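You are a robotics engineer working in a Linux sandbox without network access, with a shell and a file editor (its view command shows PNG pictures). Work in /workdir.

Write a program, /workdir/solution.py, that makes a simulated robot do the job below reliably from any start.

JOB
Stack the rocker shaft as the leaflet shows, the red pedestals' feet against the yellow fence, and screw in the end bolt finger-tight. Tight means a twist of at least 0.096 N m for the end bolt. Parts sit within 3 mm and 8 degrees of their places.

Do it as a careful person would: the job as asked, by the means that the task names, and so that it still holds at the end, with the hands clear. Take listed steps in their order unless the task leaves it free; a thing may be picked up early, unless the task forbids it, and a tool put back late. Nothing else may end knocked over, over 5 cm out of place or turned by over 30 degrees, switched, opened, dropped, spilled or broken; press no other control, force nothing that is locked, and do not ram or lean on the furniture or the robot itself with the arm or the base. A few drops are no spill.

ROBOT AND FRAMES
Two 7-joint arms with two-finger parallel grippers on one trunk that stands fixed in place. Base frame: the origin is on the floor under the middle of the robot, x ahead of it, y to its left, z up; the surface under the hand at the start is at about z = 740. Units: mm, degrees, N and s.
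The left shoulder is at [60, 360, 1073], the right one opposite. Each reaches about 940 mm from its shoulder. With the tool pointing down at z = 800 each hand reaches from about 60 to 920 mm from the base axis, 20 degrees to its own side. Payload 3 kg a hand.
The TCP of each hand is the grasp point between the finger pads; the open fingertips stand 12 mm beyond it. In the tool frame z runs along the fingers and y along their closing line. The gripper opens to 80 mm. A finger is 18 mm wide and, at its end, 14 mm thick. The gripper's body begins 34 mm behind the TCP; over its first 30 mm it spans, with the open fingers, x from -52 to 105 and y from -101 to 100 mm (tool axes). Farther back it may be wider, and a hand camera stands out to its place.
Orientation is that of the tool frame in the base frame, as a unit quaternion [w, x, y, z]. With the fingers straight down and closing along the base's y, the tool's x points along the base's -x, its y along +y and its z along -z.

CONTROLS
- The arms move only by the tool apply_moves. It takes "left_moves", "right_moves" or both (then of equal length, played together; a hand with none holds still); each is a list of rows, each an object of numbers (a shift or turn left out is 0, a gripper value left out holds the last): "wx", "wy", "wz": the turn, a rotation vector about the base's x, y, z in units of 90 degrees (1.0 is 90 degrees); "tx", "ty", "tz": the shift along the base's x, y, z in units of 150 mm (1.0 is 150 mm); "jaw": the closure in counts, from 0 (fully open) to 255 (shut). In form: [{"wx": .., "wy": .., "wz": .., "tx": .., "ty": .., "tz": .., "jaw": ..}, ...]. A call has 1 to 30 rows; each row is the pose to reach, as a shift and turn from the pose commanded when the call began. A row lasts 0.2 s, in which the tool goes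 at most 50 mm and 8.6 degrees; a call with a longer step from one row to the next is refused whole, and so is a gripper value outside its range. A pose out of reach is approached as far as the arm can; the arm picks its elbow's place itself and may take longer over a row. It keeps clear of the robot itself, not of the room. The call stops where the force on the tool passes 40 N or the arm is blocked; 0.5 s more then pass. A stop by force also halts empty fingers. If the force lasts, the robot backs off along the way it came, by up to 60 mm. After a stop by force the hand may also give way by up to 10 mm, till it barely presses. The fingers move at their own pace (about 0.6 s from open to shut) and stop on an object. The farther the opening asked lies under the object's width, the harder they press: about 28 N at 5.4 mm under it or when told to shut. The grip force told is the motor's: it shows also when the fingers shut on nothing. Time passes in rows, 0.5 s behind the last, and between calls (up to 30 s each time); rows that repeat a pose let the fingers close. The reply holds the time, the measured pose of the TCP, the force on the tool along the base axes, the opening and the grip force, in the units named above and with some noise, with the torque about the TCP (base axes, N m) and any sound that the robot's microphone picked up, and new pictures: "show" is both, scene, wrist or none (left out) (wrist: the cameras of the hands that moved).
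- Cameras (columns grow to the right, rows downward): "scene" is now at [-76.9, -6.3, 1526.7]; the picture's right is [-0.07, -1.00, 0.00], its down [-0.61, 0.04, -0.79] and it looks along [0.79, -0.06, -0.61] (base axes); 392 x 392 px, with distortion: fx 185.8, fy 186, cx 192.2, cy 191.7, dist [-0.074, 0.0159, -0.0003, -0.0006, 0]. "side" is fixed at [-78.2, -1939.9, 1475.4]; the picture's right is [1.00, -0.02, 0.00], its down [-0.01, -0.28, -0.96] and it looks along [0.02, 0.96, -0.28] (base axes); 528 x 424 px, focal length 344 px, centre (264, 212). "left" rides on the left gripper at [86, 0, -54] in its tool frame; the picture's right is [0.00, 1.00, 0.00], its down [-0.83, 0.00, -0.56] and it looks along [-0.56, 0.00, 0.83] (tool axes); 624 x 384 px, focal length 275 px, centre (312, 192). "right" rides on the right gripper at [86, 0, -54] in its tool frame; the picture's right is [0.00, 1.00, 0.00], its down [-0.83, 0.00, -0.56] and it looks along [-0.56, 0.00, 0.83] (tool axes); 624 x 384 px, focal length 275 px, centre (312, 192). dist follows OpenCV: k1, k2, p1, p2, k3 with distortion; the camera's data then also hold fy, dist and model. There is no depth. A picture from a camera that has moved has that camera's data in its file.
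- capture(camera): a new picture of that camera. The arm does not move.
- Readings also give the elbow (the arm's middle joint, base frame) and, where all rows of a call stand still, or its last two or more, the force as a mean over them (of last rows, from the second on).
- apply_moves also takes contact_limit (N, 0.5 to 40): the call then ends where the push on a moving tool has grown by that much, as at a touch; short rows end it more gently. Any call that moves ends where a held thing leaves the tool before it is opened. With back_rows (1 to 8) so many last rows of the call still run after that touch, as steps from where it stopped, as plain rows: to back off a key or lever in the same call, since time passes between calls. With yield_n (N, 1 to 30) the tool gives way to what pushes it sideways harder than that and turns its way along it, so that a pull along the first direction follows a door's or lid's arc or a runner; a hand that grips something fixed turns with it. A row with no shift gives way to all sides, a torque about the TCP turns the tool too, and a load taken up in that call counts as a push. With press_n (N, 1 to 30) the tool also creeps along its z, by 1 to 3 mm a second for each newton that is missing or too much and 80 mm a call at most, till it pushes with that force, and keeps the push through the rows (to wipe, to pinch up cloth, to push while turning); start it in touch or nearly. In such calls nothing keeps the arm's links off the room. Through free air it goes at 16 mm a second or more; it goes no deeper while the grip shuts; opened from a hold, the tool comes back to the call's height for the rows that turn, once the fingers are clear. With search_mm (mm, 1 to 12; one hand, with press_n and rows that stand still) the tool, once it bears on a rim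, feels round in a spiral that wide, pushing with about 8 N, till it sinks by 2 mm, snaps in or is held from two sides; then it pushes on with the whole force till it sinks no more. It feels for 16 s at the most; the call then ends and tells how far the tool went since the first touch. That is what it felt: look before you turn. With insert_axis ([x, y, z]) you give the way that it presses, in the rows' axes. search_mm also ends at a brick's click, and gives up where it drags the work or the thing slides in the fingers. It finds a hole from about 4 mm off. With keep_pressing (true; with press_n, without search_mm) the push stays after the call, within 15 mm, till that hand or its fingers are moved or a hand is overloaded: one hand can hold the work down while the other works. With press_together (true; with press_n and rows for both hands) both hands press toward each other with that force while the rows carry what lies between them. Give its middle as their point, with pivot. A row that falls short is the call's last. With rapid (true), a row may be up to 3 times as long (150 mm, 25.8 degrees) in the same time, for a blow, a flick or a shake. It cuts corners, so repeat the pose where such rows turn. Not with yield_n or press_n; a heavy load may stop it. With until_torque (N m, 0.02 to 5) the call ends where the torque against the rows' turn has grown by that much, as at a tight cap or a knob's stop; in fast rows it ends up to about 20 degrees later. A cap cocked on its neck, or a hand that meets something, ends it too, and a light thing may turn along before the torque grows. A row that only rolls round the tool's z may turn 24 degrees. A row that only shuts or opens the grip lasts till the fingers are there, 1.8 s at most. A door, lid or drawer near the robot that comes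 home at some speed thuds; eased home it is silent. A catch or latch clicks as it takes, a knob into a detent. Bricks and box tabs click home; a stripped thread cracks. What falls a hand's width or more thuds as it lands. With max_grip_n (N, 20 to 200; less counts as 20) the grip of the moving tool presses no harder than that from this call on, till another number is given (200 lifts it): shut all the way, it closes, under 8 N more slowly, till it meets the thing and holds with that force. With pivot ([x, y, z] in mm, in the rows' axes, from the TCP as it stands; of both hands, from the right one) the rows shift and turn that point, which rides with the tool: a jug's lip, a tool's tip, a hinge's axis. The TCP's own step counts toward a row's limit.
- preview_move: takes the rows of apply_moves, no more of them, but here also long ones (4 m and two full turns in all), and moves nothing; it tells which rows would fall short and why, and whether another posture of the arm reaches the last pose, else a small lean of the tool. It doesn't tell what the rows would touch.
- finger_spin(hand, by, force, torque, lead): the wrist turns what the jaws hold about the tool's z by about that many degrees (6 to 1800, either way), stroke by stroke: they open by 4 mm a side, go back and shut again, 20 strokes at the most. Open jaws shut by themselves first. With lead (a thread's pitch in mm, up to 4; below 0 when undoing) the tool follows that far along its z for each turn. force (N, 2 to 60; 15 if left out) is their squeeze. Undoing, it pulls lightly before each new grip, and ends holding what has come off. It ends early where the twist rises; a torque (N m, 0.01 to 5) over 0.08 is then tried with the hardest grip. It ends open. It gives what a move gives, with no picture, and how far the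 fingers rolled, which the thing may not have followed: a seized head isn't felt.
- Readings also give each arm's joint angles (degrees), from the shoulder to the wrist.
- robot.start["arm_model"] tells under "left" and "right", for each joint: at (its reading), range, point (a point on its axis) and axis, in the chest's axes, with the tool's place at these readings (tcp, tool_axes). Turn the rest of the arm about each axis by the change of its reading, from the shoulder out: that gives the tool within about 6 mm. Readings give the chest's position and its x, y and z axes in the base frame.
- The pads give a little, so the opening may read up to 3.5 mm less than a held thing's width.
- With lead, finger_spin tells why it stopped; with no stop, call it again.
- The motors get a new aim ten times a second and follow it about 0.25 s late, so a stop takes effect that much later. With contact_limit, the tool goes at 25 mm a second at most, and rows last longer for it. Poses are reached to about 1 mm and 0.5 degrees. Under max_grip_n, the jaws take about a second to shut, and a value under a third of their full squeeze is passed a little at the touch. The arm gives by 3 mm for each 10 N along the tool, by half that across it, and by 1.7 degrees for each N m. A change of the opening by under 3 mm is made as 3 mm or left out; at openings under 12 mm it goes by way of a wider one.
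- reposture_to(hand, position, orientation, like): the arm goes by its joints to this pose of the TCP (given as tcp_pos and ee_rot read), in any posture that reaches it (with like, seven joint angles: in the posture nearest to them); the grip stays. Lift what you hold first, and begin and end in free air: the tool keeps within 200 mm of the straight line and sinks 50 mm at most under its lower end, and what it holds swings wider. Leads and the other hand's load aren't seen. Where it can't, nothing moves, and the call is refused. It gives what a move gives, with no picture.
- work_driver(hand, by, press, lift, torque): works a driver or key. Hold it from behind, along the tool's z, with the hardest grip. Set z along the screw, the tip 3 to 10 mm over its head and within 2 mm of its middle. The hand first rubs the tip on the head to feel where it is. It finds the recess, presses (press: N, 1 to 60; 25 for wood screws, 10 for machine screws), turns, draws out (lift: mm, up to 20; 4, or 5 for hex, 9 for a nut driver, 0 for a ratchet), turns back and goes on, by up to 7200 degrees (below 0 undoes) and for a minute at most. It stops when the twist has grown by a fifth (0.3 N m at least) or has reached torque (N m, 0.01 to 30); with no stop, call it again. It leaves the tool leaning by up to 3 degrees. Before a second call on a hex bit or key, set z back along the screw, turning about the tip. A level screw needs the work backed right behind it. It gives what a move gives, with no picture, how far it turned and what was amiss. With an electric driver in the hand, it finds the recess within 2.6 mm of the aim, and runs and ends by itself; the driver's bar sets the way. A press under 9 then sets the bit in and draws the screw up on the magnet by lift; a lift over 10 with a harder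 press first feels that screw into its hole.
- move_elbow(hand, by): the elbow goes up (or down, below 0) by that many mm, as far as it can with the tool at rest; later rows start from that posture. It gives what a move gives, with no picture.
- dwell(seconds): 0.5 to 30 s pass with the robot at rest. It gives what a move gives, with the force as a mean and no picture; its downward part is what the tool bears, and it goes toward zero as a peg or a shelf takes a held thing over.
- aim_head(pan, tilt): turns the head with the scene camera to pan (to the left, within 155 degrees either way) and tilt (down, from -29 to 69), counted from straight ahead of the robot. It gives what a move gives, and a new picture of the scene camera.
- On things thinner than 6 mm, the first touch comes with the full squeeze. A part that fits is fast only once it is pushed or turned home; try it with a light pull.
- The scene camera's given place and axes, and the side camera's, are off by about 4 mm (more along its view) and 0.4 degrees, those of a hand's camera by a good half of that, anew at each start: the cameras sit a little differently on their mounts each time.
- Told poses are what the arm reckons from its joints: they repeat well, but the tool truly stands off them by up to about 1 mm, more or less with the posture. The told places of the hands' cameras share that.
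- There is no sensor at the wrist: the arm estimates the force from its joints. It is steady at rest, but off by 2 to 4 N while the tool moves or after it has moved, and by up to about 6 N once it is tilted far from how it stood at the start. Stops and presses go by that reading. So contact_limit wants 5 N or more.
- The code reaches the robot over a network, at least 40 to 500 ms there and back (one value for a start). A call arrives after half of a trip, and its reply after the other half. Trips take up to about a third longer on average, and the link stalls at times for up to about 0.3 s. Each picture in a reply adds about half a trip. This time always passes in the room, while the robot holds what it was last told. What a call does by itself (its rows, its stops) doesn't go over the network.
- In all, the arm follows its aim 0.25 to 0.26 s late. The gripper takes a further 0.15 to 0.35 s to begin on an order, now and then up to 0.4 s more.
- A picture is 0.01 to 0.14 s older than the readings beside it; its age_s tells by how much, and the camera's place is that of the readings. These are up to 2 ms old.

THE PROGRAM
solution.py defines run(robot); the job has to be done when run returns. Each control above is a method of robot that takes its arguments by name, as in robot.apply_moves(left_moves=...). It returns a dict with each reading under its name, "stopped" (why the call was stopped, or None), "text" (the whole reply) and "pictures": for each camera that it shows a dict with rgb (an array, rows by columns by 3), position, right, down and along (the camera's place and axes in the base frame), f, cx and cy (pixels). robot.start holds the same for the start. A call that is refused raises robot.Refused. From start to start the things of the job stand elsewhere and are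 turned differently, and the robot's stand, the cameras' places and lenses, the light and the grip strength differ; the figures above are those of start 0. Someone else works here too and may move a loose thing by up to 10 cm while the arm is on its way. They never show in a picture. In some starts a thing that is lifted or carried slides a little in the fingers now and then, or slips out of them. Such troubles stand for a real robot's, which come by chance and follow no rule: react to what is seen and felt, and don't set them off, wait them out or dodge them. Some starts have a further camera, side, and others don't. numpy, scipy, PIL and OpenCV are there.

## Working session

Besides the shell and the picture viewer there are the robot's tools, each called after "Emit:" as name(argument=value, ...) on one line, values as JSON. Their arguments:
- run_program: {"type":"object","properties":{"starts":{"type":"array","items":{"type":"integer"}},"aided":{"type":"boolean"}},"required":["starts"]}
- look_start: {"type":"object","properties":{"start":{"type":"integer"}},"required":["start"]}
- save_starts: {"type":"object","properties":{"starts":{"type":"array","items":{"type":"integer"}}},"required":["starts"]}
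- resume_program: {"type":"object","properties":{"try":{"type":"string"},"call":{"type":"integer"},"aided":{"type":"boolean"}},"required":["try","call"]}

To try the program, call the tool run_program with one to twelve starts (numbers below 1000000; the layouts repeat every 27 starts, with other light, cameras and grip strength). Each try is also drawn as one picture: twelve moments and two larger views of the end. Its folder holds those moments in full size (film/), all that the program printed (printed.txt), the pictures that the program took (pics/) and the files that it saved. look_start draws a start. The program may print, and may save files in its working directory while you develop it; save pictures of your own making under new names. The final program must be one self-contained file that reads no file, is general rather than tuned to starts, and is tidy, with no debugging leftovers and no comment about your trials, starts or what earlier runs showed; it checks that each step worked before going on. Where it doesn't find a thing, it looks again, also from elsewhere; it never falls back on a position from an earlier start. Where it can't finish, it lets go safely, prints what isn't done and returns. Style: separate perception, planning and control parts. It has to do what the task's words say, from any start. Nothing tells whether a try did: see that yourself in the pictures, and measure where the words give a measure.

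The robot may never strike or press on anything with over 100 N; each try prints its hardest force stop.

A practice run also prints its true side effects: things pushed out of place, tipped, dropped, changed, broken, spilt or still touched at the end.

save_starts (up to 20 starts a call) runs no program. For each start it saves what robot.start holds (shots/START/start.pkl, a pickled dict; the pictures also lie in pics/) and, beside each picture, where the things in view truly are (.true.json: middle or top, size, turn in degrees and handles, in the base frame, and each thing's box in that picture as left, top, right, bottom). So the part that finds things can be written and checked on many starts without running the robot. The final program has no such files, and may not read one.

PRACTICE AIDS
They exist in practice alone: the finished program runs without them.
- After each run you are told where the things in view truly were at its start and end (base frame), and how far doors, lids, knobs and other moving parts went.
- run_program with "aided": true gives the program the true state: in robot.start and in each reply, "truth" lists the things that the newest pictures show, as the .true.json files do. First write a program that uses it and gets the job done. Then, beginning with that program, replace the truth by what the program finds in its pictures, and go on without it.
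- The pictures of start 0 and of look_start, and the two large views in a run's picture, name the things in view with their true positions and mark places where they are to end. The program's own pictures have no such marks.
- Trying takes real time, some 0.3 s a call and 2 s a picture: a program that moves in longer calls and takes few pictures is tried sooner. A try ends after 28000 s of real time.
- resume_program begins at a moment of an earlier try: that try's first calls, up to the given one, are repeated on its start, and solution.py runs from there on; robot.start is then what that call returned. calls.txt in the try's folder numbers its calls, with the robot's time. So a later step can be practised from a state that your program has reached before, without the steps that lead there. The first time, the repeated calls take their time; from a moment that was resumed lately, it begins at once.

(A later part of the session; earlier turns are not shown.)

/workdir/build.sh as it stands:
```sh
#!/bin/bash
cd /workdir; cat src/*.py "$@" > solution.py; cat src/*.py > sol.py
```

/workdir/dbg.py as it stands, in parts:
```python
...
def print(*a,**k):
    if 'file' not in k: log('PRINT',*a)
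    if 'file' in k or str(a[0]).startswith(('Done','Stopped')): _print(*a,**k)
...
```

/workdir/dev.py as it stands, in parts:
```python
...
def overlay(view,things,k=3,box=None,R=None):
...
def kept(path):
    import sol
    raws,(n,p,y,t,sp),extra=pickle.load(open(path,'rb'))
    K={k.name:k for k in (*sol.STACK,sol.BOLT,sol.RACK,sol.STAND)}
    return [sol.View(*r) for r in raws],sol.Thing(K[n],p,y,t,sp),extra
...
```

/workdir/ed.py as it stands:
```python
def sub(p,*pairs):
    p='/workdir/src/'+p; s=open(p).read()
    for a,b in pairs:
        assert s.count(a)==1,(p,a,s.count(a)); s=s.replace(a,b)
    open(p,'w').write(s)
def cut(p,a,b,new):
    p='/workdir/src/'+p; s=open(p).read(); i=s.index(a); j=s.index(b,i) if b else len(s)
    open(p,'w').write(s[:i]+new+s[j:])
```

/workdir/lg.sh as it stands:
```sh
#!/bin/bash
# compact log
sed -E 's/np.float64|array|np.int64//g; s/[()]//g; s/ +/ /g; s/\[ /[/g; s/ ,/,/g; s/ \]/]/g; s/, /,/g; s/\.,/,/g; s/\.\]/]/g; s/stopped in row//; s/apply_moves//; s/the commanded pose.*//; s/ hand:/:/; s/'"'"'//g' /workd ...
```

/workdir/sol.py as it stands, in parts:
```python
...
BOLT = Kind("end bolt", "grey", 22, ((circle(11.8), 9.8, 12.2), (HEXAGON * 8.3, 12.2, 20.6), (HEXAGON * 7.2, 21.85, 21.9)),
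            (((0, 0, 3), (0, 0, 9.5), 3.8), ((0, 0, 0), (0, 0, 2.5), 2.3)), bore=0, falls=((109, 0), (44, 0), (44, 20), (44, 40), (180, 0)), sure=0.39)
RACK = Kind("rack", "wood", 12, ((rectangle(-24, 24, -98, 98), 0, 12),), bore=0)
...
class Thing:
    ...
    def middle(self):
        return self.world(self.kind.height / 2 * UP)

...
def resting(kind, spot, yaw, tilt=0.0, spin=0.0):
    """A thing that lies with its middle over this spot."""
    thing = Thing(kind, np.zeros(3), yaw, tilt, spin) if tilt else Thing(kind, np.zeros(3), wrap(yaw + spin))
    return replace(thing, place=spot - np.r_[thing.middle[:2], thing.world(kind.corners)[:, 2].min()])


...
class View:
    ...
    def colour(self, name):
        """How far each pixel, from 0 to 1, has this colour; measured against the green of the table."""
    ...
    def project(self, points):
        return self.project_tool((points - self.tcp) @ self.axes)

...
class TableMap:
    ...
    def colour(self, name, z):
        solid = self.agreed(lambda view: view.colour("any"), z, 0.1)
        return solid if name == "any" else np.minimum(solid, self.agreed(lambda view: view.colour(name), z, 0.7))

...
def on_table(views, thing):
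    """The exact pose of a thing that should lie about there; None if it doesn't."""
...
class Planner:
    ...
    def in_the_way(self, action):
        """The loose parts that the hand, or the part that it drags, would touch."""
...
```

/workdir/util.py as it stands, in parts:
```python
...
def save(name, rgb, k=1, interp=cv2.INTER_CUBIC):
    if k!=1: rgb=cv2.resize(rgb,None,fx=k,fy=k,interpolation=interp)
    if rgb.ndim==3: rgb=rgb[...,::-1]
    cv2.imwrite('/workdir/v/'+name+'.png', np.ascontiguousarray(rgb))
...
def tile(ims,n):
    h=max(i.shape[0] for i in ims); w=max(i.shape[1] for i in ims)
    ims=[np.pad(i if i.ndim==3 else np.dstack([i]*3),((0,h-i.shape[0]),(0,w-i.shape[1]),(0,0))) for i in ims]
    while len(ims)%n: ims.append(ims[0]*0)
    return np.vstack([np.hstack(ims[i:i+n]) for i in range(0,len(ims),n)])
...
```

```bash
cd /workdir && ./lg.sh 030_start6 | sed -n '/^\[714 /,/^\[785 /p' | cut -c1-180; ./lg.sh 030_start6 | sed -n '/^\[294 /,/^\[345 /p' | cut -c1-200;  ./lg.sh 030_start6 | sed -n '/^\[567 /,/^\[620 /p' | cut -c1-200
```

```text
[714 1708] ACTION 18 end bolt carry,right,end bolt,[548.3,-462.1,757.1,67.5,22.4,0],room 30,open 37,[504.6,-129.6,741.6],44 2s
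[719 1720] table#134 end bolt 1 s0.44 [549.5,-460.1,762],-112,180 moved [-3.7 -9.6 6.8] err [-1.5,-0.1,22],32.5,180
[719 1720] PRINT end bolt: the end bolt needs another approach
[724 1732] ACTION 18 end bolt carry,right,end bolt,[548.6,-462.4,756.4,67.5,26,0],room 30,open 37,[517.4,-127.6,755.2],109 0s
[729 1742] table#135 end bolt 1 s0.40 [549.8,-460,762],-112,180 moved [0.3 0.1 -0] err [-1.2,0,22],32.5,180
[730 1747] table#136 end bolt 2 s0.33 [549.9,-460.1,762],-112,180 moved [0.1 -0.1 -0] err [-1.1,-0.1,22],32.5,180
[740 1769] table#137 end bolt 1 s0.26 [519,-125.5,755.2],-138,109 moved [1.7 2.2 -0] err [7,7.5,22.2],5.2,101
[745 1781] ACTION 18 end bolt carry,right,end bolt,[509.6,-134,757.1,42.2,22.4,0],room 30,open 37,[515.4,-140.4,741.6],44 1s
[750 1793] table#138 end bolt 1 s0.30 [500.9,-142.7,741.5],39,44 moved [-18.2 -17.3 -13.7] err [-11.1,-9.7,8.5],-177.8,101
[750 1793] PRINT end bolt: the end bolt needs another approach
[755 1807] ACTION 18 end bolt stack,right,end bolt,[514.8,-131.3,760.2,39.2,-44,0],room 17,open 32,None 0s
[760 1817] table#139 end bolt 1 s0.27 [519.7,-126.2,755.2],-143,109 moved [18.9 16.5 13.7] err [7.7,6.8,22.2],-0.1,101
[760 1817] PRINT end bolt: the end bolt needs another approach
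[765 1829] ACTION 18 end bolt carry,right,end bolt,[509.6,-133.8,757.1,36.9,22.4,0],room 30,open 37,[515.4,-140.4,741.6],44 1s
[770 1842] table#140 end bolt 1 s0.39 [513.6,-130,741.5],-137,44 moved [-6.1 -3.8 -13.7] err [1.6,3,8.5],6.1,101
[770 1842] PRINT end bolt: the end bolt needs another approach
[775 1855] ACTION 18 end bolt carry,right,end bolt,[507.7,-135.5,755.4,43.1,3.5,0],room 30,open 37,[510,-135,740],0.0 1s
[777 1863] table#141 end bolt 1 s0.43 [519.4,-125.3,755.2],-135,109 moved [5.8 4.7 13.7] err [7.4,7.7,22.2],7.7,101
[777 1863] PRINT end bolt: the end bolt needs another approach
[779 1872] ACTION 18 end bolt carry,right,end bolt,[510.4,-134.2,757.1,44.7,22.4,0],room 30,open 37,[515.4,-140.4,741.6],44 2s
[781 1882] table#142 end bolt 1 s0.36 [512.7,-129.3,741.5],-129,44 moved [-6.7 -4. -13.7] err [0.7,3.7,8.5],14.2,101
[781 1882] PRINT end bolt: the end bolt needs another approach
[783 1891] ACTION 18 end bolt carry,right,end bolt,[507.7,-135.6,755.4,51.2,3.5,0],room 30,open 37,[510,-135,740],0.0 1s
[785 1898] table#143 end bolt 1 s0.44 [519.2,-125.5,755.2],-136,109 moved [6.5 3.8 13.7] err [7.2,7.5,22.2],7.1,101
[294 734] ACTION 8 brass banjo carry,right,red pedestal,[795.2,-260,755.5,104.1,0,0],room 26,open 51,[510,-135,740],0.0 30s
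[299 772] table#56 red pedestal 1 s0.84 [800.3,-282.7,740],104,0.0 moved [-0.2 -1.3 0] err [-0.7,-0.5,0],0.0,0
[300 775] table#57 red pedestal 2 s0.83 [800.7,-283,740],104,0.0 moved [0.4 -0.3 -0] err [-0.3,-0.7,0],0.2,0
[307 792] stop  5 [510.4 -112.8 755.7] [0.2 -1.2 1.2] 37.4  8 right: the force on the tool changed by as much as was asked; the commanded 
[310 796] table#58 red pedestal 1 s0.84 [510.2,-134.2,740],90,0.0 moved [0.2 0.8 0] err [-0.8,-1.7,0],0.0,0
[315 806] ACTION 8 brass banjo drag,right,brass banjo,[852.6,-195.4,763.9,-9.6,-0,16.2],room 29,open 0,[778.5,-348.5,740],0.0 31s
[321 850] table#59 brass banjo 1 s0.73 [859.3,-197.1,740],-87,0.0 moved [0.8 1.4 -0] err [-1.2,0.4,-0],-0.6,0
[322 853] table#60 brass banjo 2 s0.72 [858.9,-197.1,740],-87,0.0 moved [-0.4 0. -0] err [-1.6,0.4,-0],-1.2,0
[324 859] PRINT brass banjo: the fingertip didnt land on it
[341 904] SURVEY#61 True 12 [709.6 -100.9 740] 0.1 {left: [709.4,-100.8,1020.7],right: [709.8,-100.9,1021.6]} [end bolt,[545.2,-470.1,741.5],44]
[341 904] ACTION 8 brass banjo drag,right,brass banjo,[870.3,-201.8,764.1,-28.5,0,17],room 23,open 0,[777.5,-348,740],0.0 33s
[349 954] table#62 brass banjo 1 s0.71 [859.4,-197.6,740],-86,0.0 moved [1.9 0.4 -0] err [-1.1,-0.1,-0],-0.4,0
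[350 957] table#63 brass banjo 2 s0.67 [859.7,-196.8,740],-86,0.0 moved [0.3 0.8 0] err [-0.8,0.6,0],-0.2,0
[352 963] stop  5 [872.8 -200.3 765] [0.5 -1.4 1.5] 0.0  18 right: the force on the tool changed by as much as was asked; the commanded
[356 973] table#64 brass banjo 1 s0.73 [781.9,-345.2,740],-88,0.0 moved [2.2 1.6 -0] err [-1.4,0.3,-0],0.4,0
[362 986] ACTION 8 brass banjo stack,right,brass banjo,[781.9,-345.2,753.5,92.4,0,0],room 30,open 40,None 0s
[367 994] table#65 brass banjo 1 s0.78 [782.3,-345.3,740],-90,0.0 moved [0.4 -0.1 -0] err [-1,0.1,-0],-1.7,0
[368 998] table#66 brass banjo 2 s0.75 [782.4,-345.8,740],-87,0.0 moved [0.1 -0.5 -0] err [-0.9,-0.3,-0],1.3,0
[373 1010] hand#67 s0.29 brass banjo [0.1,0,0.1],0.2,-0.5 w 25.9 true tilt 34
[383 1029] shaft#68 brass banjo s0.48 [-0.4,-0.3,1.5],-10.6 true [0.6,0.8,0.4],-9.0,0
[383 1029] shaft#69 black rocker s0.34 [0.9,-0.5,0.8],2.6 true [0.5,0.9,1.3],3.0,0
[383 1029] shaft#70 brass banjo s0.48 [-0.4,-0.3,1.5],-10.6 true [0.6,0.8,0.4],-9.0,0
[394 1048] shaft#71 black rocker s0.33 [2.4,-1,-1],3.2 true [0.5,0.9,1.3],3.0,0
[394 1048] shaft#72 brass banjo s0.45 [-0.5,-0.2,1.4],3.3 true [0.6,1.2,0.4],2.0,0
[399 1055] ACTION 9 copper ring stack,right,copper ring,[542,-287,772,120,0,0],room 30,open 36,None 1s
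[404 1064] table#73 copper ring 1 s0.76 [541.9,-286.7,764],4,0.0 moved [-0.1 0.3 -0] err [-1.1,-0.7,-0],10.5,0
[405 1067] table#74 copper ring 2 s0.76 [542.2,-286.9,764],6,0.0 moved [0.2 -0.2 -0] err [-0.8,-0.9,-0],12.0,0
[410 1077] hand#75 s0.25 copper ring [0.1,-0,-0],0.3,-0.5 w 21.7 true tilt 34
[420 1095] shaft#76 copper ring s0.47 [0.9,-0.7,-0.5],-0.0 true [0.2,-0.1,0.4],57.0,0
[420 1095] shaft#77 brass banjo s0.42 [-1.2,0,2.9],2.6 true [0.6,1.2,0.4],2.0,0
[425 1102] ACTION 10 black rocker stack,right,black rocker,[597.8,213.5,753.5,111,0,0],room 30,open 80,None 1s
[430 1112] table#78 black rocker 1 s0.62 [601.3,218.8,740],-69,0.0 moved [0.3 -0.2 -0] err [-1.2,-0.9,-0],0.3,0
[431 1115] table#79 black rocker 2 s0.63 [601.3,218.8,740],-69,0.0 moved [0. -0. -0] err [-1.1,-0.9,-0],0.2,0
[436 1127] hand#80 s0.20 black rocker [0,0.1,-0.8],-0.2,-4.2 w 67.9 true tilt 39
[446 1146] shaft#81 black rocker s0.49 [1.2,-0.3,-1],3.9 true [1,1.1,0.4],4.0,0
[446 1146] shaft#82 brass banjo s0.32 [2.2,-0.1,-4.3],3.8 true [0.6,1.2,0.4],2.0,0
[446 1146] shaft#83 black rocker s0.49 [1.2,-0.3,-1],3.9 true [1,1.1,0.4],4.0,0
[457 1166] shaft#84 black rocker s0.41 [0.6,-0.4,1.3],2.9 true [0.5,0.9,35.3],3.0,0
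[457 1166] shaft#85 brass banjo s0.42 [-1.4,0.3,4.4],2.7 true [0.7,1.1,0.4],1.0,0
[457 1166] shaft#86 black rocker s0.52 [1.1,-0.2,-0.5],3.4 true [0.1,1.1,0.4],3.0,0
[462 1173] ACTION 11 red pedestal stack,left,red pedestal,[508.6,-117.7,755.7,-88.5,-15,0],room 30,open 51,None 1s
[469 1188] table#87 red pedestal 1 s0.85 [509.7,-132.5,740],90,0.0 moved [0.7 1. 0] err [-1.3,-0,0],-0.0,0
[470 1191] table#88 red pedestal 2 s0.86 [509.8,-132.5,740],90,0.0 moved [0.1 0.1 -0] err [-1.2,0,-0],0.2,0
[475 1203] hand#89 s0.47 red pedestal [-0.2,-0,-0.2],-0.0,0.2 w 37.4 true tilt 20
[485 1220] shaft#90 red pedestal s0.60 [-0.4,-0.1,0.8],1.5 true [0.1,0.6,0.3],1.0,1
[485 1220] shaft#91 black rocker s0.40 [0.2,0.2,-0.7],3.2 true [1.1,1.1,0.4],3.0,0
[490 1226] ACTION 12 silver rocker stack,right,silver rocker,[650,122.4,753.5,169.5,0,0],room 30,open 80,None 0s
[497 1242] table#92 silver rocker 1 s0.59 [647.9,127.7,740],-10,0.0 moved [0.9 -0.3 -0] err [-1.1,-0.9,-0],-0.5,0
[498 1245] table#93 silver rocker 2 s0.56 [648.3,127.8,740],-11,0.0 moved [0.4 0.1 -0] err [-0.7,-0.7,-0],-0.9,0
[503 1256] hand#94 s0.28 silver rocker [0.4,0.1,-0],-0.5,-1.0 w 67.9 true tilt 34
[513 1274] shaft#95 silver rocker s0.39 [0.5,-0.7,-0.1],3.1 true [0.1,1.1,0.4],3.0,0
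[513 1274] shaft#96 black rocker s0.37 [0.9,-0.2,-0.5],2.9 true [1.1,1.1,0.4],3.0,0
[513 1274] shaft#97 silver rocker s0.39 [0.5,-0.7,-0.1],3.1 true [0.1,1.1,0.4],3.0,0
[518 1281] ACTION 13 blue spring stack,right,blue spring,[703,-408.5,755,120,0,0],room 30,open 34,None 0s
[523 1289] table#98 blue spring 1 s0.66 [703.8,-408.4,740],0,0.0 moved [0.8 0.1 0] err [-1.2,-0.4,0],-80.2,0
[524 1292] table#99 blue spring 2 s0.60 [703.9,-408.4,740],-9,0.0 moved [0.1 0. -0] err [-1.1,-0.4,-0],-88.7,0
[529 1303] hand#100 s0.19 blue spring [0.1,0.1,-0.1],0.0,-0.5 w 20.3 true tilt 35
[539 1319] shaft#101 blue spring s0.50 [-0.7,-0.3,-0.6],-5.4 true [0.2,-0.1,0.4],146.0,0
[539 1319] shaft#102 silver rocker s0.40 [0.7,-0.7,0],3.3 true [0.1,1.1,0.4],3.0,0
[544 1326] ACTION 14 silver rocker stack,left,silver rocker,[744.2,165.5,755.1,-202.5,-15,0],room 30,open 80,None 0s
[551 1339] table#103 silver rocker 1 s0.59 [745,171,740],-22,0.0 moved [1. 0. -0] err [-0.9,-0.8,-0],0.1,0
[552 1342] table#104 silver rocker 2 s0.56 [745.5,170.9,740],-22,0.0 moved [0.5 -0.2 -0] err [-0.4,-1,-0],-0.2,0
[557 1354] hand#105 s0.24 silver rocker [-0.1,0,-0],0.2,-0.1 w 67.9 true tilt 19
[565 1365] shaft#106 silver rocker s0.46 [0.3,-0.1,0.4],-0.1 true [0.8,0.8,1.3],0.0,0
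[565 1365] shaft#107 silver rocker s0.00 None true [0.1,1.1,0.4],3.0,0
[565 1365] shaft#108 silver rocker s0.46 [0.3,-0.1,0.4],-0.1 true [0.8,0.8,1.3],0.0,0
[567 1368] ACTION 15 red pedestal stack,right,red pedestal,[687.5,-337.2,758,166.5,0,0],room 30,open 51,None 0s
[574 1382] table#109 red pedestal 1 s0.85 [669.9,-332.3,740],-13,0.0 moved [-0.1 0.7 0] err [-0.9,-1.4,0],0.7,0
[575 1385] table#110 red pedestal 2 s0.81 [670.5,-332.2,740],-14,0.0 moved [0.6 0.2 -0] err [-0.3,-1.2,-0],0.3,0
[580 1395] stop  None [660.7 -215.5 1062.2] [-1.3 -1.3 1.4] 27.3  15 right: the held thing left the tool; 
[580 1395] [heard: thud]
[580 1395] PRINT red pedestal: it slipped out of the fingers
[593 1428] SURVEY#111 True 5 [709.6 -100.9 740] 0.1 {left: [709.4,-100.8,1020.7],right: [709.8,-100.9,1021.6]} [end bolt,[549,-460.5,762],180]
[593 1428] ACTION 15 red pedestal stack,right,red pedestal,[460.9,-161.8,758,195,0,0],room 30,open 51,None 0s
[600 1458] table#112 red pedestal 1 s0.84 [444.7,-166.1,740],15,0.0 moved [1.2 0.4 0] err [-17.5,-4.3,0],-179.8,180
[601 1461] table#113 red pedestal 2 s0.82 [445.2,-166.5,740],16,0.0 moved [0.5 -0.4 -0] err [-17,-4.7,-0],-179.2,180
[606 1472] hand#114 s0.17 red pedestal [-0.1,0,-0.1],-0.2,-0.3 w 37.4 true tilt 146
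[613 1483] shaft#115 red pedestal s0.41 [-3.1,0.7,-1.7],0.2 true [16.7,1.1,-0.6],-179.0,179
[613 1483] shaft#116 silver rocker s0.00 None true [0.8,0.8,1.3],0.0,0
[618 1489] ACTION 16 black rocker carry,left,black rocker,[667,5,753.5,-97.5,0,0],room 27,open 38,[510,165,740],0.0 2s
[625 1508] table#117 black rocker 1 s0.66 [668.3,5.5,740],8,0.0 moved [1.3 0.5 -0] err [-1.2,-0.7,-0],-0.4,0
[626 1511] table#118 black rocker 2 s0.61 [668.4,5.8,740],8,0.0 moved [0.1 0.3 -0] err [-1.1,-0.4,-0],-0.2,0
[630 1518] stop  None [668.5 6.7 788.8] [0.1 1. -0.3] 0.0  4 left: the held thing left the tool; 
[630 1518] PRINT black rocker: it slipped out of the fingers
[643 1555] SURVEY#119 True 4 [709.6 -100.9 740] 0.1 {left: [709.4,-100.8,1020.7],right: [709.8,-100.9,1021.6]} [end bolt,[553.2,-450.5,755.2],109]
[643 1555] ACTION 16 black rocker carry,left,black rocker,[666.5,3,753.5,-96,0,0],room 25,open 38,[510,165,740],0.0 2s
[650 1590] table#120 black rocker 1 s0.66 [667.3,2.8,740],9,0.0 moved [0.8 -0.2 -0] err [-1.1,-0.5,-0],-0.2,0
[651 1593] table#121 black rocker 2 s0.62 [667.4,3.2,740],9,0.0 moved [0.1 0.4 -0] err [-1,-0.1,-0],-0.1,0
[658 1608] stop  5 [510.3 165.2 754.2] [1. 0. -0.4] 24.1  8 left: the force on the tool changed by as much as was asked; the commanded p
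[661 1612] table#122 black rocker 1 s0.64 [509.9,164.6,740],0,0.0 moved [-0.1 -0.4 -0] err [-1.4,-0.4,-0],0.9,0
[666 1621] ACTION 16 black rocker stack,right,black rocker,[513.9,159.6,753.5,179.9,0,0],room 30,open 80,None 0s
[673 1636] table#123 black rocker 1 s0.64 [510.6,164.1,740],-1,0.0 moved [0.7 -0.5 -0] err [-0.7,-0.8,-0],0.1,0
[674 1639] table#124 black rocker 2 s0.63 [510.9,164.1,740],0,0.0 moved [0.3 0. -0] err [-0.4,-0.8,-0],0.7,0
[679 1650] hand#125 s0.30 black rocker [-0,-0,-0],-0.7,-0.9 w 67.9 true tilt 34
[686 1660] shaft#126 black rocker s0.52 [-0.5,0.5,-0.9],0.5 true [0.3,1,0.4],1.0,0
[686 1660] shaft#127 silver rocker s0.00 None true [0.8,0.8,1.3],0.0,0
[686 1660] shaft#128 black rocker s0.52 [-0.5,0.5,-0.9],0.5 true [0.3,1,0.4],1.0,0
[691 1667] ACTION 17 black washer stack,right,black washer,[538.9,-336.5,775,120,0,0],room 30,open 40,None 1s
[696 1676] table#129 black washer 1 s0.72 [539.1,-337.5,764],-1,0.0 moved [0.2 -1. -0] err [-0.9,-0.5,-0],-6.8,0
[697 1677] table#130 black washer 2 s0.69 [539.5,-337.9,764],-2,0.0 moved [0.4 -0.4 -0] err [-0.5,-0.9,-0],-8.1,0
[702 1688] hand#131 s0.45 black washer [0.3,-0.2,0.2],-0.8,-0.7 w 26.9 true tilt 34
[709 1699] shaft#132 black washer s0.67 [-0.1,1.2,-1.5],-0.0 true [0.2,0.9,0.4],-22.0,0
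[709 1699] shaft#133 black rocker s0.51 [-0.3,-0.1,0.6],0.5 true [0.3,1,0.4],1.0,0
[714 1708] ACTION 18 end bolt carry,right,end bolt,[548.3,-462.1,757.1,67.5,22.4,0],room 30,open 37,[504.6,-129.6,741.6],44 2s
[719 1720] table#134 end bolt 1 s0.44 [549.5,-460.1,762],-112,180 moved [-3.7 -9.6 6.8] err [-1.5,-0.1,22],32.5,180
[719 1720] PRINT end bolt: the end bolt needs another approach
[724 1732] ACTION 18 end bolt carry,right,end bolt,[548.6,-462.4,756.4,67.5,26,0],room 30,open 37,[517.4,-127.6,755.2],109 0s
[729 1742] table#135 end bolt 1 s0.40 [549.8,-460,762],-112,180 moved [0.3 0.1 -0] err [-1.2,0,22],32.5,180
[730 1747] table#136 end bolt 2 s0.33 [549.9,-460.1,762],-112,180 moved [0.1 -0.1 -0] err [-1.1,-0.1,22],32.5,180
[740 1769] table#137 end bolt 1 s0.26 [519,-125.5,755.2],-138,109 moved [1.7 2.2 -0] err [7,7.5,22.2],5.2,101
[745 1781] ACTION 18 end bolt carry,right,end bolt,[509.6,-134,757.1,42.2,22.4,0],room 30,open 37,[515.4,-140.4,741.6],44 1s
[750 1793] table#138 end bolt 1 s0.30 [500.9,-142.7,741.5],39,44 moved [-18.2 -17.3 -13.7] err [-11.1,-9.7,8.5],-177.8,101
[750 1793] PRINT end bolt: the end bolt needs another approach
[755 1807] ACTION 18 end bolt stack,right,end bolt,[514.8,-131.3,760.2,39.2,-44,0],room 17,open 32,None 0s
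[760 1817] table#139 end bolt 1 s0.27 [519.7,-126.2,755.2],-143,109 moved [18.9 16.5 13.7] err [7.7,6.8,22.2],-0.1,101
[760 1817] PRINT end bolt: the end bolt needs another approach
[765 1829] ACTION 18 end bolt carry,right,end bolt,[509.6,-133.8,757.1,36.9,22.4,0],room 30,open 37,[515.4,-140.4,741.6],44 1s
[770 1842] table#140 end bolt 1 s0.39 [513.6,-130,741.5],-137,44 moved [-6.1 -3.8 -13.7] err [1.6,3,8.5],6.1,101
[770 1842] PRINT end bolt: the end bolt needs another approach
[775 1855] ACTION 18 end bolt carry,right,end bolt,[507.7,-135.5,755.4,43.1,3.5,0],room 30,open 37,[510,-135,740],0.0 1s
[777 1863] table#141 end bolt 1 s0.43 [519.4,-125.3,755.2],-135,109 moved [5.8 4.7 13.7] err [7.4,7.7,22.2],7.7,101
[777 1863] PRINT end bolt: the end bolt needs another approach
[779 1872] ACTION 18 end bolt carry,right,end bolt,[510.4,-134.2,757.1,44.7,22.4,0],room 30,open 37,[515.4,-140.4,741.6],44 2s
[781 1882] table#142 end bolt 1 s0.36 [512.7,-129.3,741.5],-129,44 moved [-6.7 -4. -13.7] err [0.7,3.7,8.5],14.2,101
[781 1882] PRINT end bolt: the end bolt needs another approach
< truncated lines 150-165 >
...end bolt,[510.6,-134.5,757.1,44.7,22.4,0],room 30,open 37,[515.4,-140.4,741.6],44 2s
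[826 2010] table#148 end bolt 1 s0.32 [500.7,-143.2,741.5],39,44 moved [-18.9 -17.6 -13.7] err [-11.3,-10.2,8.5],-178.4,101
[826 2010] PRINT end bolt: the end bolt needs another approach
[831 2023] ACTION 18 end bolt stack,right,end bolt,[514.8,-131.9,760.2,38.6,-44,0],room 15,open 32,None 0s
[836 2032] table#149 end bolt 1 s0.28 [518.8,-125.9,755.2],-141,109 moved [18.1 17.3 13.7] err [6.8,7.1,22.2],2.1,101
[836 2032] PRINT end bolt: the end bolt needs another approach
[841 2045] ACTION 18 end bolt carry,right,end bolt,[509,-133.9,757.1,39.1,22.4,0],room 30,open 37,[515.4,-140.4,741.6],44 2s
[843 2054] table#150 end bolt 1 s0.37 [513.4,-130.2,741.5],-135,44 moved [-5.4 -4.3 -13.7] err [1.4,2.8,8.5],8.0,101
[843 2054] PRINT end bolt: the end bolt needs another approach
[845 2064] ACTION 18 end bolt carry,right,end bolt,[507.7,-135.9,755.4,45,3.5,0],room 30,open 37,[510,-135,740],0.0 1s
[847 2071] table#151 end bolt 1 s0.44 [519.7,-125.7,755.2],-136,109 moved [6.3 4.5 13.7] err [7.7,7.3,22.2],6.9,101
[847 2071] PRINT end bolt: the end bolt needs another approach
[849 2080] ACTION 18 end bolt carry,right,end bolt,[510.6,-134.4,757.1,43.9,22.4,0],room 30,open 37,[515.4,-140.4,741.6],44 2s
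[851 2089] table#152 end bolt 1 s0.32 [500.8,-142.9,741.5],40,44 moved [-19. -17.3 -13.7] err [-11.2,-9.9,8.5],-177.0,101
[851 2089] PRINT end bolt: the end bolt needs another approach
[853 2098] ACTION 18 end bolt stack,right,end bolt,[514.6,-131.3,760.2,40,-44,0],room 20,open 32,None 0s
[855 2105] table#153 end bolt 1 s0.31 [518.9,-125.5,755.2],-124,109 moved [18.1 17.4 13.7] err [6.9,7.5,22.2],19.2,101
[855 2105] PRINT end bolt: the end bolt needs another approach
[860 2117] ACTION 18 end bolt carry,right,end bolt,[511.8,-136,757.1,56.2,22.4,0],room 30,open 37,[504.6,-129.6,741.6],44 2s
[865 2128] table#154 end bolt 1 s0.40 [513.4,-130.3,741.2],-129,44 moved [-5.5 -4.7 -14] err [1.4,2.7,8.2],13.5,101
[865 2128] PRINT end bolt: the end bolt needs another approach
[870 2140] ACTION 18 end bolt carry,right,end bolt,[508.3,-136.4,755.1,50.5,3.5,0],room 30,open 37,[510,-135,740],0.0 1s
[875 2150] table#155 end bolt 1 s0.41 [519.1,-125.6,755.2],-135,109 moved [5.7 4.7 14] err [7.1,7.4,22.2],7.6,101
[875 2150] PRINT end bolt: the end bolt needs another approach
[880 2162] ACTION 18 end bolt carry,right,end bolt,[510.1,-134.4,757.1,44.6,22.4,0],room 30,open 37,[515.4,-140.4,741.6],44 1s
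[885 2174] table#156 end bolt 1 s0.34 [500.7,-142.5,741.2],46,44 moved [-18.4 -16.9 -14] err [-11.3,-9.5,8.2],-171.3,101
[885 2174] PRINT end bolt: the end bolt needs another approach
[890 2186] ACTION 18 end bolt stack,right,end bolt,[513.3,-129.5,759.9,45.7,-44,0],room 25,open 32,None 0s
[895 2196] table#157 end bolt 1 s0.27 [517.9,-125.6,755.2],-136,109 moved [17.2 16.8 14] err [5.9,7.4,22.2],6.5,101
[895 2196] PRINT end bolt: the end bolt needs another approach
[900 2207] ACTION 18 end bolt carry,right,end bolt,[508.7,-134.3,757.1,43.5,22.4,0],room 30,open 37,[515.4,-140.4,741.6],44 2s
[902 2217] table#158 end bolt 1 s0.33 [500.8,-142.7,741.5],38,44 moved [-17. -17.1 -13.7] err [-11.2,-9.7,8.5],-179.0,101
[902 2217] PRINT end bolt: the end bolt needs another approach
[904 2226] ACTION 18 end bolt stack,right,end bolt,[515.1,-131.5,760.2,38,-44,0],room 14,open 32,None 0s
[906 2232] table#159 end bolt 1 s0.30 [519.6,-126.7,755.2],-142,109 moved [18.7 16. 13.7] err [7.6,6.3,22.2],0.7,101
[906 2232] PRINT end bolt: the end bolt needs another approach
[911 2244] PRINT Stopped because the end bolt doesnt get to its place. Not done: fit the end bolt.
[911 2244] cpu 465.409001 rss 354
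[567 1368] ACTION 15 red pedestal stack,right,red pedestal,[687.5,-337.2,758,166.5,0,0],room 30,open 51,None 0s
[574 1382] table#109 red pedestal 1 s0.85 [669.9,-332.3,740],-13,0.0 moved [-0.1 0.7 0] err [-0.9,-1.4,0],0.7,0
[575 1385] table#110 red pedestal 2 s0.81 [670.5,-332.2,740],-14,0.0 moved [0.6 0.2 -0] err [-0.3,-1.2,-0],0.3,0
[580 1395] stop  None [660.7 -215.5 1062.2] [-1.3 -1.3 1.4] 27.3  15 right: the held thing left the tool; 
[580 1395] [heard: thud]
[580 1395] PRINT red pedestal: it slipped out of the fingers
[593 1428] SURVEY#111 True 5 [709.6 -100.9 740] 0.1 {left: [709.4,-100.8,1020.7],right: [709.8,-100.9,1021.6]} [end bolt,[549,-460.5,762],180]
[593 1428] ACTION 15 red pedestal stack,right,red pedestal,[460.9,-161.8,758,195,0,0],room 30,open 51,None 0s
[600 1458] table#112 red pedestal 1 s0.84 [444.7,-166.1,740],15,0.0 moved [1.2 0.4 0] err [-17.5,-4.3,0],-179.8,180
[601 1461] table#113 red pedestal 2 s0.82 [445.2,-166.5,740],16,0.0 moved [0.5 -0.4 -0] err [-17,-4.7,-0],-179.2,180
[606 1472] hand#114 s0.17 red pedestal [-0.1,0,-0.1],-0.2,-0.3 w 37.4 true tilt 146
[613 1483] shaft#115 red pedestal s0.41 [-3.1,0.7,-1.7],0.2 true [16.7,1.1,-0.6],-179.0,179
[613 1483] shaft#116 silver rocker s0.00 None true [0.8,0.8,1.3],0.0,0
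[618 1489] ACTION 16 black rocker carry,left,black rocker,[667,5,753.5,-97.5,0,0],room 27,open 38,[510,165,740],0.0 2s
[625 1508] table#117 black rocker 1 s0.66 [668.3,5.5,740],8,0.0 moved [1.3 0.5 -0] err [-1.2,-0.7,-0],-0.4,0
[626 1511] table#118 black rocker 2 s0.61 [668.4,5.8,740],8,0.0 moved [0.1 0.3 -0] err [-1.1,-0.4,-0],-0.2,0
[630 1518] stop  None [668.5 6.7 788.8] [0.1 1. -0.3] 0.0  4 left: the held thing left the tool; 
[630 1518] PRINT black rocker: it slipped out of the fingers
[643 1555] SURVEY#119 True 4 [709.6 -100.9 740] 0.1 {left: [709.4,-100.8,1020.7],right: [709.8,-100.9,1021.6]} [end bolt,[553.2,-450.5,755.2],109]
[643 1555] ACTION 16 black rocker carry,left,black rocker,[666.5,3,753.5,-96,0,0],room 25,open 38,[510,165,740],0.0 2s
[650 1590] table#120 black rocker 1 s0.66 [667.3,2.8,740],9,0.0 moved [0.8 -0.2 -0] err [-1.1,-0.5,-0],-0.2,0
[651 1593] table#121 black rocker 2 s0.62 [667.4,3.2,740],9,0.0 moved [0.1 0.4 -0] err [-1,-0.1,-0],-0.1,0
[658 1608] stop  5 [510.3 165.2 754.2] [1. 0. -0.4] 24.1  8 left: the force on the tool changed by as much as was asked; the commanded p
[661 1612] table#122 black rocker 1 s0.64 [509.9,164.6,740],0,0.0 moved [-0.1 -0.4 -0] err [-1.4,-0.4,-0],0.9,0
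[666 1621] ACTION 16 black rocker stack,right,black rocker,[513.9,159.6,753.5,179.9,0,0],room 30,open 80,None 0s
[673 1636] table#123 black rocker 1 s0.64 [510.6,164.1,740],-1,0.0 moved [0.7 -0.5 -0] err [-0.7,-0.8,-0],0.1,0
[674 1639] table#124 black rocker 2 s0.63 [510.9,164.1,740],0,0.0 moved [0.3 0. -0] err [-0.4,-0.8,-0],0.7,0
[679 1650] hand#125 s0.30 black rocker [-0,-0,-0],-0.7,-0.9 w 67.9 true tilt 34
[686 1660] shaft#126 black rocker s0.52 [-0.5,0.5,-0.9],0.5 true [0.3,1,0.4],1.0,0
[686 1660] shaft#127 silver rocker s0.00 None true [0.8,0.8,1.3],0.0,0
[686 1660] shaft#128 black rocker s0.52 [-0.5,0.5,-0.9],0.5 true [0.3,1,0.4],1.0,0
[691 1667] ACTION 17 black washer stack,right,black washer,[538.9,-336.5,775,120,0,0],room 30,open 40,None 1s
[696 1676] table#129 black washer 1 s0.72 [539.1,-337.5,764],-1,0.0 moved [0.2 -1. -0] err [-0.9,-0.5,-0],-6.8,0
[697 1677] table#130 black washer 2 s0.69 [539.5,-337.9,764],-2,0.0 moved [0.4 -0.4 -0] err [-0.5,-0.9,-0],-8.1,0
[702 1688] hand#131 s0.45 black washer [0.3,-0.2,0.2],-0.8,-0.7 w 26.9 true tilt 34
[709 1699] shaft#132 black washer s0.67 [-0.1,1.2,-1.5],-0.0 true [0.2,0.9,0.4],-22.0,0
[709 1699] shaft#133 black rocker s0.51 [-0.3,-0.1,0.6],0.5 true [0.3,1,0.4],1.0,0
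[714 1708] ACTION 18 end bolt carry,right,end bolt,[548.3,-462.1,757.1,67.5,22.4,0],room 30,open 37,[504.6,-129.6,741.6],44 2s
[719 1720] table#134 end bolt 1 s0.44 [549.5,-460.1,762],-112,180 moved [-3.7 -9.6 6.8] err [-1.5,-0.1,22],32.5,180
[719 1720] PRINT end bolt: the end bolt needs another approach
[724 1732] ACTION 18 end bolt carry,right,end bolt,[548.6,-462.4,756.4,67.5,26,0],room 30,open 37,[517.4,-127.6,755.2],109 0s
[729 1742] table#135 end bolt 1 s0.40 [549.8,-460,762],-112,180 moved [0.3 0.1 -0] err [-1.2,0,22],32.5,180
[730 1747] table#136 end bolt 2 s0.33 [549.9,-460.1,762],-112,180 moved [0.1 -0.1 -0] err [-1.1,-0.1,22],32.5,180
[740 1769] table#137 end bolt 1 s0.26 [519,-125.5,755.2],-138,109 moved [1.7 2.2 -0] err [7,7.5,22.2],5.2,101
[745 1781] ACTION 18 end bolt carry,right,end bolt,[509.6,-134,757.1,42.2,22.4,0],room 30,open 37,[515.4,-140.4,741.6],44 1s
[750 1793] table#138 end bolt 1 s0.30 [500.9,-142.7,741.5],39,44 moved [-18.2 -17.3 -13.7] err [-11.1,-9.7,8.5],-177.8,101
[750 1793] PRINT end bolt: the end bolt needs another approach
[755 1807] ACTION 18 end bolt stack,right,end bolt,[514.8,-131.3,760.2,39.2,-44,0],room 17,open 32,None 0s
[760 1817] table#139 end bolt 1 s0.27 [519.7,-126.2,755.2],-143,109 moved [18.9 16.5 13.7] err [7.7,6.8,22.2],-0.1,101
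[760 1817] PRINT end bolt: the end bolt needs another approach
[765 1829] ACTION 18 end bolt carry,right,end bolt,[509.6,-133.8,757.1,36.9,22.4,0],room 30,open 37,[515.4,-140.4,741.6],44 1s
[770 1842] table#140 end bolt 1 s0.39 [513.6,-130,741.5],-137,44 moved [-6.1 -3.8 -13.7] err [1.6,3,8.5],6.1,101
[770 1842] PRINT end bolt: the end bolt needs another approach
[775 1855] ACTION 18 end bolt carry,right,end bolt,[507.7,-135.5,755.4,43.1,3.5,0],room 30,open 37,[510,-135,740],0.0 1s
[777 1863] table#141 end bolt 1 s0.43 [519.4,-125.3,755.2],-135,109 moved [5.8 4.7 13.7] err [7.4,7.7,22.2],7.7,101
[777 1863] PRINT end bolt: the end bolt needs another approach
[779 1872] ACTION 18 end bolt carry,right,end bolt,[510.4,-134.2,757.1,44.7,22.4,0],room 30,open 37,[515.4,-140.4,741.6],44 2s
[781 1882] table#142 end bolt 1 s0.36 [512.7,-129.3,741.5],-129,44 moved [-6.7 -4. -13.7] err [0.7,3.7,8.5],14.2,101
[781 1882] PRINT end bolt: the end bolt needs another approach
[783 1891] ACTION 18 end bolt carry,right,end bolt,[507.7,-135.6,755.4,51.2,3.5,0],room 30,open 37,[510,-135,740],0.0 1s
[785 1898] table#143 end bolt 1 s0.44 [519.2,-125.5,755.2],-136,109 moved [6.5 3.8 13.7] err [7.2,7.5,22.2],7.1,101
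[785 1898] PRINT end bolt: the end bolt needs another approach
[790 1911] ACTION 18 end bolt carry,right,end bolt,[510.1,-134.3,757.1,44.1,22.4,0],room 30,open 37,[515.4,-140.4,741.6],44 2s
[792 1920] table#144 end bolt 1 s0.38 [512.7,-129.6,741.5],-131,44 moved [-6.5 -4.1 -13.7] err [0.7,3.4,8.5],12.2,101
[792 1920] PRINT end bolt: the end bolt needs another approach
[797 1932] ACTION 18 end bolt carry,right,end bolt,[507.4,-135.7,755.4,49.2,3.5,0],room 30,open 37,[510,-135,740],0.0 1s
[802 1942] table#145 end bolt 1 s0.42 [519.3,-125.4,755.2],-136,109 moved [6.6 4.2 13.7] err [7.3,7.6,22.2],7.3,101
[802 1942] PRINT end bolt: the end bolt needs another approach
[807 1954] ACTION 18 end bolt carry,right,end bolt,[510.2,-134.2,757.1,44.3,22.4,0],room 30,open 37,[515.4,-140.4,741.6],44 1s
[812 1967] table#146 end bolt 1 s0.34 [512.7,-128.9,741.5],-130,44 moved [-6.6 -3.6 -13.7] err [0.7,4.1,8.5],13.5,101
[812 1967] PRINT end bolt: the end bolt needs another approach
[814 1977] ACTION 18 end bolt carry,right,end bolt,[507.6,-135.1,755.4,50.5,3.5,0],room 30,open 37,[510,-135,740],0.0 1s
[816 1984] table#147 end bolt 1 s0.42 [519.6,-125.6,755.2],-135,109 moved [6.9 3.3 13.7] err [7.6,7.4,22.2],7.7,101
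[816 1984] PRINT end bolt: the end bolt needs another approach
[821 1997] ACTION 18 end bolt carry,right,end bolt,[510.6,-134.5,757.1,44.7,22.4,0],room 30,open 37,[515.4,-140.4,741.6],44 2s
[826 2010] table#148 end bolt 1 s0.32 [500.7,-143.2,741.5],39,44 moved [-18.9 -17.6 -13.7] err [-11.3,-10.2,8.5],-178.4,101
[826 2010] PRINT end bolt: the end bolt needs another approach
[831 2023] ACTION 18 end bolt stack,right,end bolt,[514.8,-131.9,760.2,38.6,-44,0],room 15,open 32,None 0s
[836 2032] table#149 end bolt 1 s0.28 [518.8,-125.9,755.2],-141,109 moved [18.1 17.3 13.7] err [6.8,7.1,22.2],2.1,101
[836 2032] PRINT end bolt: the end bolt needs another approach
[841 2045] ACTION 18 end bolt carry,right,end bolt,[509,-133.9,757.1,39.1,22.4,0],room 30,open 37,[515.4,-140.4,741.6],44 2s
[843 2054] table#150 end bolt 1 s0.37 [513.4,-130.2,741.5],-135,44 moved [-5.4 -4.3 -13.7] err [1.4,2.8,8.5],8.0,101
[843 2054] PRINT end bolt: the end bolt needs another approach
[845 2064] ACTION 18 end bolt carry,right,end bolt,[507.7,-135.9,755.4,45,3.5,0],room 30,open 37,[510,-135,740],0.0 1s
[847 2071] table#151 end bolt 1 s0.44 [519.7,-125.7,755.2],-136,109 moved [6.3 4.5 13.7] err [7.7,7.3,22.2],6.9,101
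[847 2071] PRINT end bolt: the end bolt needs another approach
[849 2080] ACTION 18 end bolt carry,right,end bolt,[510.6,-134.4,757.1,43.9,22.4,0],room 30,open 37,[515.4,-140.4,741.6],44 2s
[851 2089] table#152 end bolt 1 s0.32 [500.8,-142.9,741.5],40,44 moved [-19. -17.3 -13.7] err [-11.2,-9.9,8.5],-177.0,101
[851 2089] PRINT end bolt: the end bolt needs another approach
[853 2098] ACTION 18 end bolt stack,right,end bolt,[514.6,-131.3,760.2,40,-44,0],room 20,open 32,None 0s
[855 2105] table#153 end bolt 1 s0.31 [518.9,-125.5,755.2],-124,109 moved [18.1 17.4 13.7] err [6.9,7.5,22.2],19.2,101
[855 2105] PRINT end bolt: the end bolt needs another approach
[860 2117] ACTION 18 end bolt carry,right,end bolt,[511.8,-136,757.1,56.2,22.4,0],room 30,open 37,[504.6,-129.6,741.6],44 2s
[865 2128] table#154 end bolt 1 s0.40 [513.4,-130.3,741.2],-129,44 moved [-5.5 -4.7 -14] err [1.4,2.7,8.2],13.5,101
[865 2128] PRINT end bolt: the end bolt needs another approach
[870 2140] ACTION 18 end bolt carry,right,end bolt,[508.3,-136.4,755.1,50.5,3.5,0],room 30,open 37,[510,-135,740],0.0 1s
[875 2150] table#155 end bolt 1 s0.41 [519.1,-125.6,755.2],-135,109 moved [5.7 4.7 14] err [7.1,7.4,22.2],7.6,101
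[875 2150] PRINT end bolt: the end bolt needs another approach
[880 2162] ACTION 18 end bolt carry,right,end bolt,[510.1,-134.4,757.1,44.6,22.4,0],room 30,open 37,[515.4,-140.4,741.6],44 1s
[885 2174] table#156 end bolt 1 s0.34 [500.7,-142.5,741.2],46,44 moved [-18.4 -16.9 -14] err [-11.3,-9.5,8.2],-171.3,101
[885 2174] PRINT end bolt: the end bolt needs another approach
[890 2186] ACTION 18 end bolt stack,right,end bolt,[513.3,-129.5,759.9,45.7,-44,0],room 25,open 32,None 0s
[895 2196] table#157 end bolt 1 s0.27 [517.9,-125.6,755.2],-136,109 moved [17.2 16.8 14] err [5.9,7.4,22.2],6.5,101
[895 2196] PRINT end bolt: the end bolt needs another approach
[900 2207] ACTION 18 end bolt carry,right,end bolt,[508.7,-134.3,757.1,43.5,22.4,0],room 30,open 37,[515.4,-140.4,741.6],44 2s
[902 2217] table#158 end bolt 1 s0.33 [500.8,-142.7,741.5],38,44 moved [-17. -17.1 -13.7] err [-11.2,-9.7,8.5],-179.0,101
[902 2217] PRINT end bolt: the end bolt needs another approach
[904 2226] ACTION 18 end bolt stack,right,end bolt,[515.1,-131.5,760.2,38,-44,0],room 14,open 32,None 0s
[906 2232] table#159 end bolt 1 s0.30 [519.6,-126.7,755.2],-142,109 moved [18.7 16. 13.7] err [7.6,6.3,22.2],0.7,101
[906 2232] PRINT end bolt: the end bolt needs another approach
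[911 2244] PRINT Stopped because the end bolt doesnt get to its place. Not done: fit the end bolt.
[911 2244] cpu 465.409001 rss 354
```

```bash
cd /workdir
cat > t37.py <<'E'
from dev import *
from sol import *
import sys
ims=[]
for k in (137,138,139,140,141,142):
    V,t,_=kept(glob.glob(f'runs/030_start6/{k:03d}_*.pkl')[0])
    b=resting(BOLT,np.array([511.5,-133.5,740]),-143,101,30)
    ims+= [overlay(V[-1],[b],5,R=(30,30))]
    v=V[-1]; c=np.round(v.project(b.middle)).astype(int)
    ims.append(cv2.resize(np.dstack([v.colour('grey'),v.colour('any'),v.colour('any')])[c[1]-30:c[1]+30,c[0]-30:c[0]+30]*255,None,fx=5,fy=5).astype(np.uint8))
save('a',tile(ims,4))
E
python t37.py
```

```text
(no output)
```

View /workdir/v/a.png

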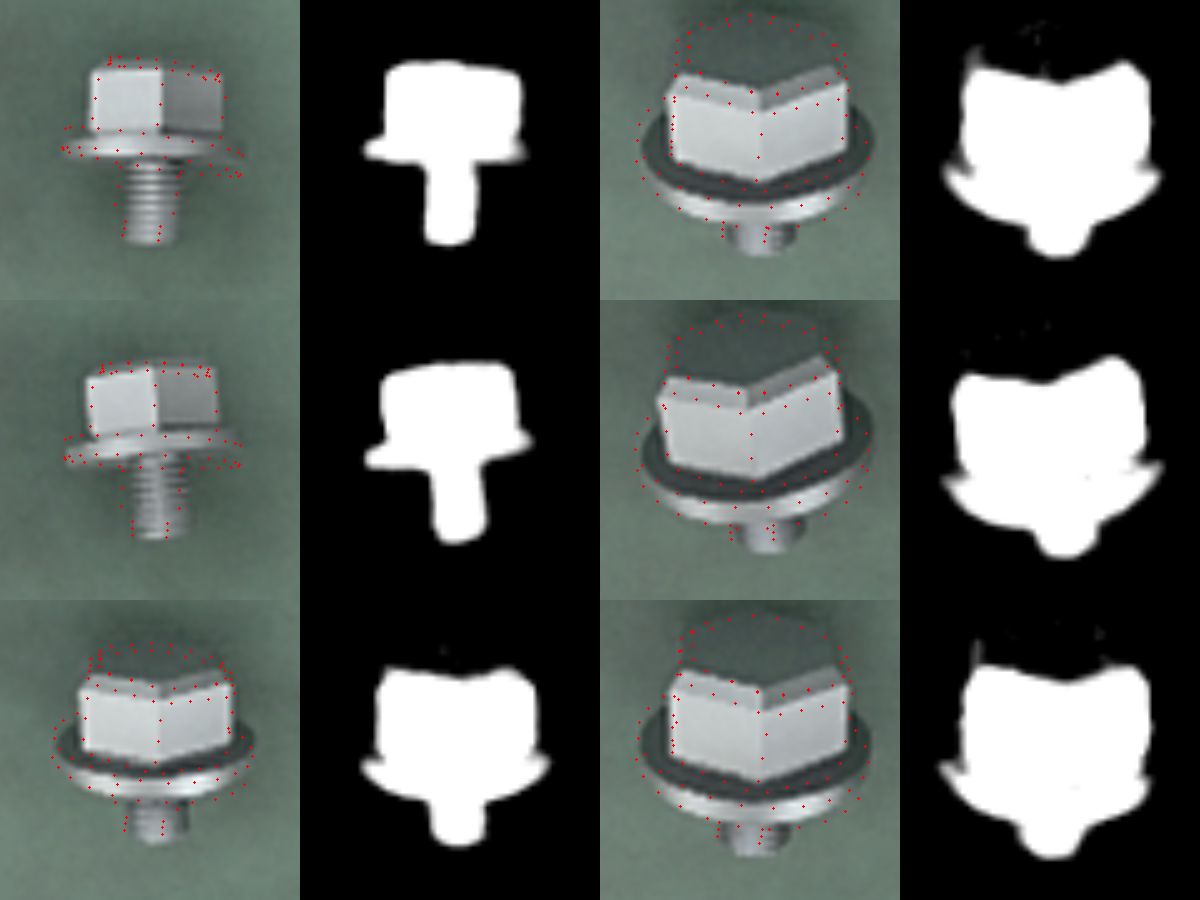

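```bash
cd /workdir && python - <<'E'
from ed import *
sub('b_parts.py',("falls=((109, 0), (44, 0),","falls=((109, 0), (102, 30), (44, 0),"))
E
./build.sh dbg.py; cat > t39.py <<'E'
from dev import *
from sol import *
import sys
from multiprocessing import Pool
def one(k):
    V,t,_=kept(glob.glob(f'runs/030_start6/{k:03d}_*.pkl')[0]); W,_,_=kept(glob.glob(f'runs/030_start6/{k-1:03d}_*.pkl')[0])
    o=f'{k} '
    for views in (V,V+W[-1:]):
        f=on_table(views,t); o+=f' | {f and (f.middle.round(1),round(f.yaw),f.tilt)}' 
    return o
with Pool(2) as p:
    for l in p.imap(one,range(138,152)): print(l.replace('array','').replace('np.float64',''))
E
OMP_NUM_THREADS=1 python t39.py
```

```text
138  | (([ 510.9, -133.4,  751.9]), -135, 102) | (([ 510.8, -133.3,  751.9]), -136, 102)
139  | (([ 510.9, -132.6,  751.9]), -136, 102) | (([ 510.8, -133.3,  751.9]), -136, 102)
140  | (([ 510.5, -133.6,  751.9]), -136, 102) | (([ 510.5, -133.5,  751.9]), -135, 102)
141  | (([ 512. , -132.6,  751.6]), -135, 109) | (([ 510.7, -133.6,  751.9]), -136, 102)
142  | (([ 510.9, -133.7,  751.9]), -136, 102) | (([ 510.9, -133.7,  751.9]), -136, 102)
143  | (([ 511.8, -132.8,  751.6]), -136, 109) | (([ 510.8, -133.8,  751.9]), -136, 102)
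144  | (([ 510.9, -133.7,  751.9]), -135, 102) | (([ 510.9, -133.8,  751.9]), -135, 102)
145  | (([ 511.9, -132.6,  751.6]), -136, 109) | (([ 510.9, -133.7,  751.9]), -135, 102)
146  | (([ 511. , -133.4,  751.9]), -135, 102) | (([ 511. , -133.6,  751.9]), -136, 102)
147  | (([ 511.1, -133.9,  751.9]), -135, 102) | (([ 511. , -133.6,  751.9]), -136, 102)
148  | (([ 510.9, -134. ,  751.9]), -136, 102) | (([ 511. , -133.9,  751.9]), -136, 102)
149  | (([ 510.7, -132.6,  751.9]), -137, 102) | (([ 510.9, -133.9,  751.9]), -136, 102)
150  | (([ 511.1, -133.6,  751.9]), -136, 102) | (([ 511.1, -133.6,  751.9]), -136, 102)
151  | (([ 511. , -133.8,  751.9]), -137, 102) | (([ 511. , -133.7,  751.9]), -136, 102)
```

```bash
cd /workdir && cat > t37.py <<'E'
from dev import *
from sol import *
import sys
ims=[]
for k in sys.argv[2:]:
    V,t,_=kept(glob.glob(f'runs/{sys.argv[1]}/{int(k):03d}_*.pkl')[0]); v=V[-1]; c=np.round(v.project(t.middle)).astype(int)
    im=np.pad(v.rgb,((90,90),(90,90),(0,0)))[c[1]:c[1]+180,c[0]:c[0]+180]
    ims.append(cv2.resize((255*(im/255)**.8).astype(np.uint8),None,fx=2.5,fy=2.5,interpolation=cv2.INTER_CUBIC))
save('a',tile(ims,min(3,len(ims))))
E
python t37.py 030_start6 110 113
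```

```text
(no output)
```

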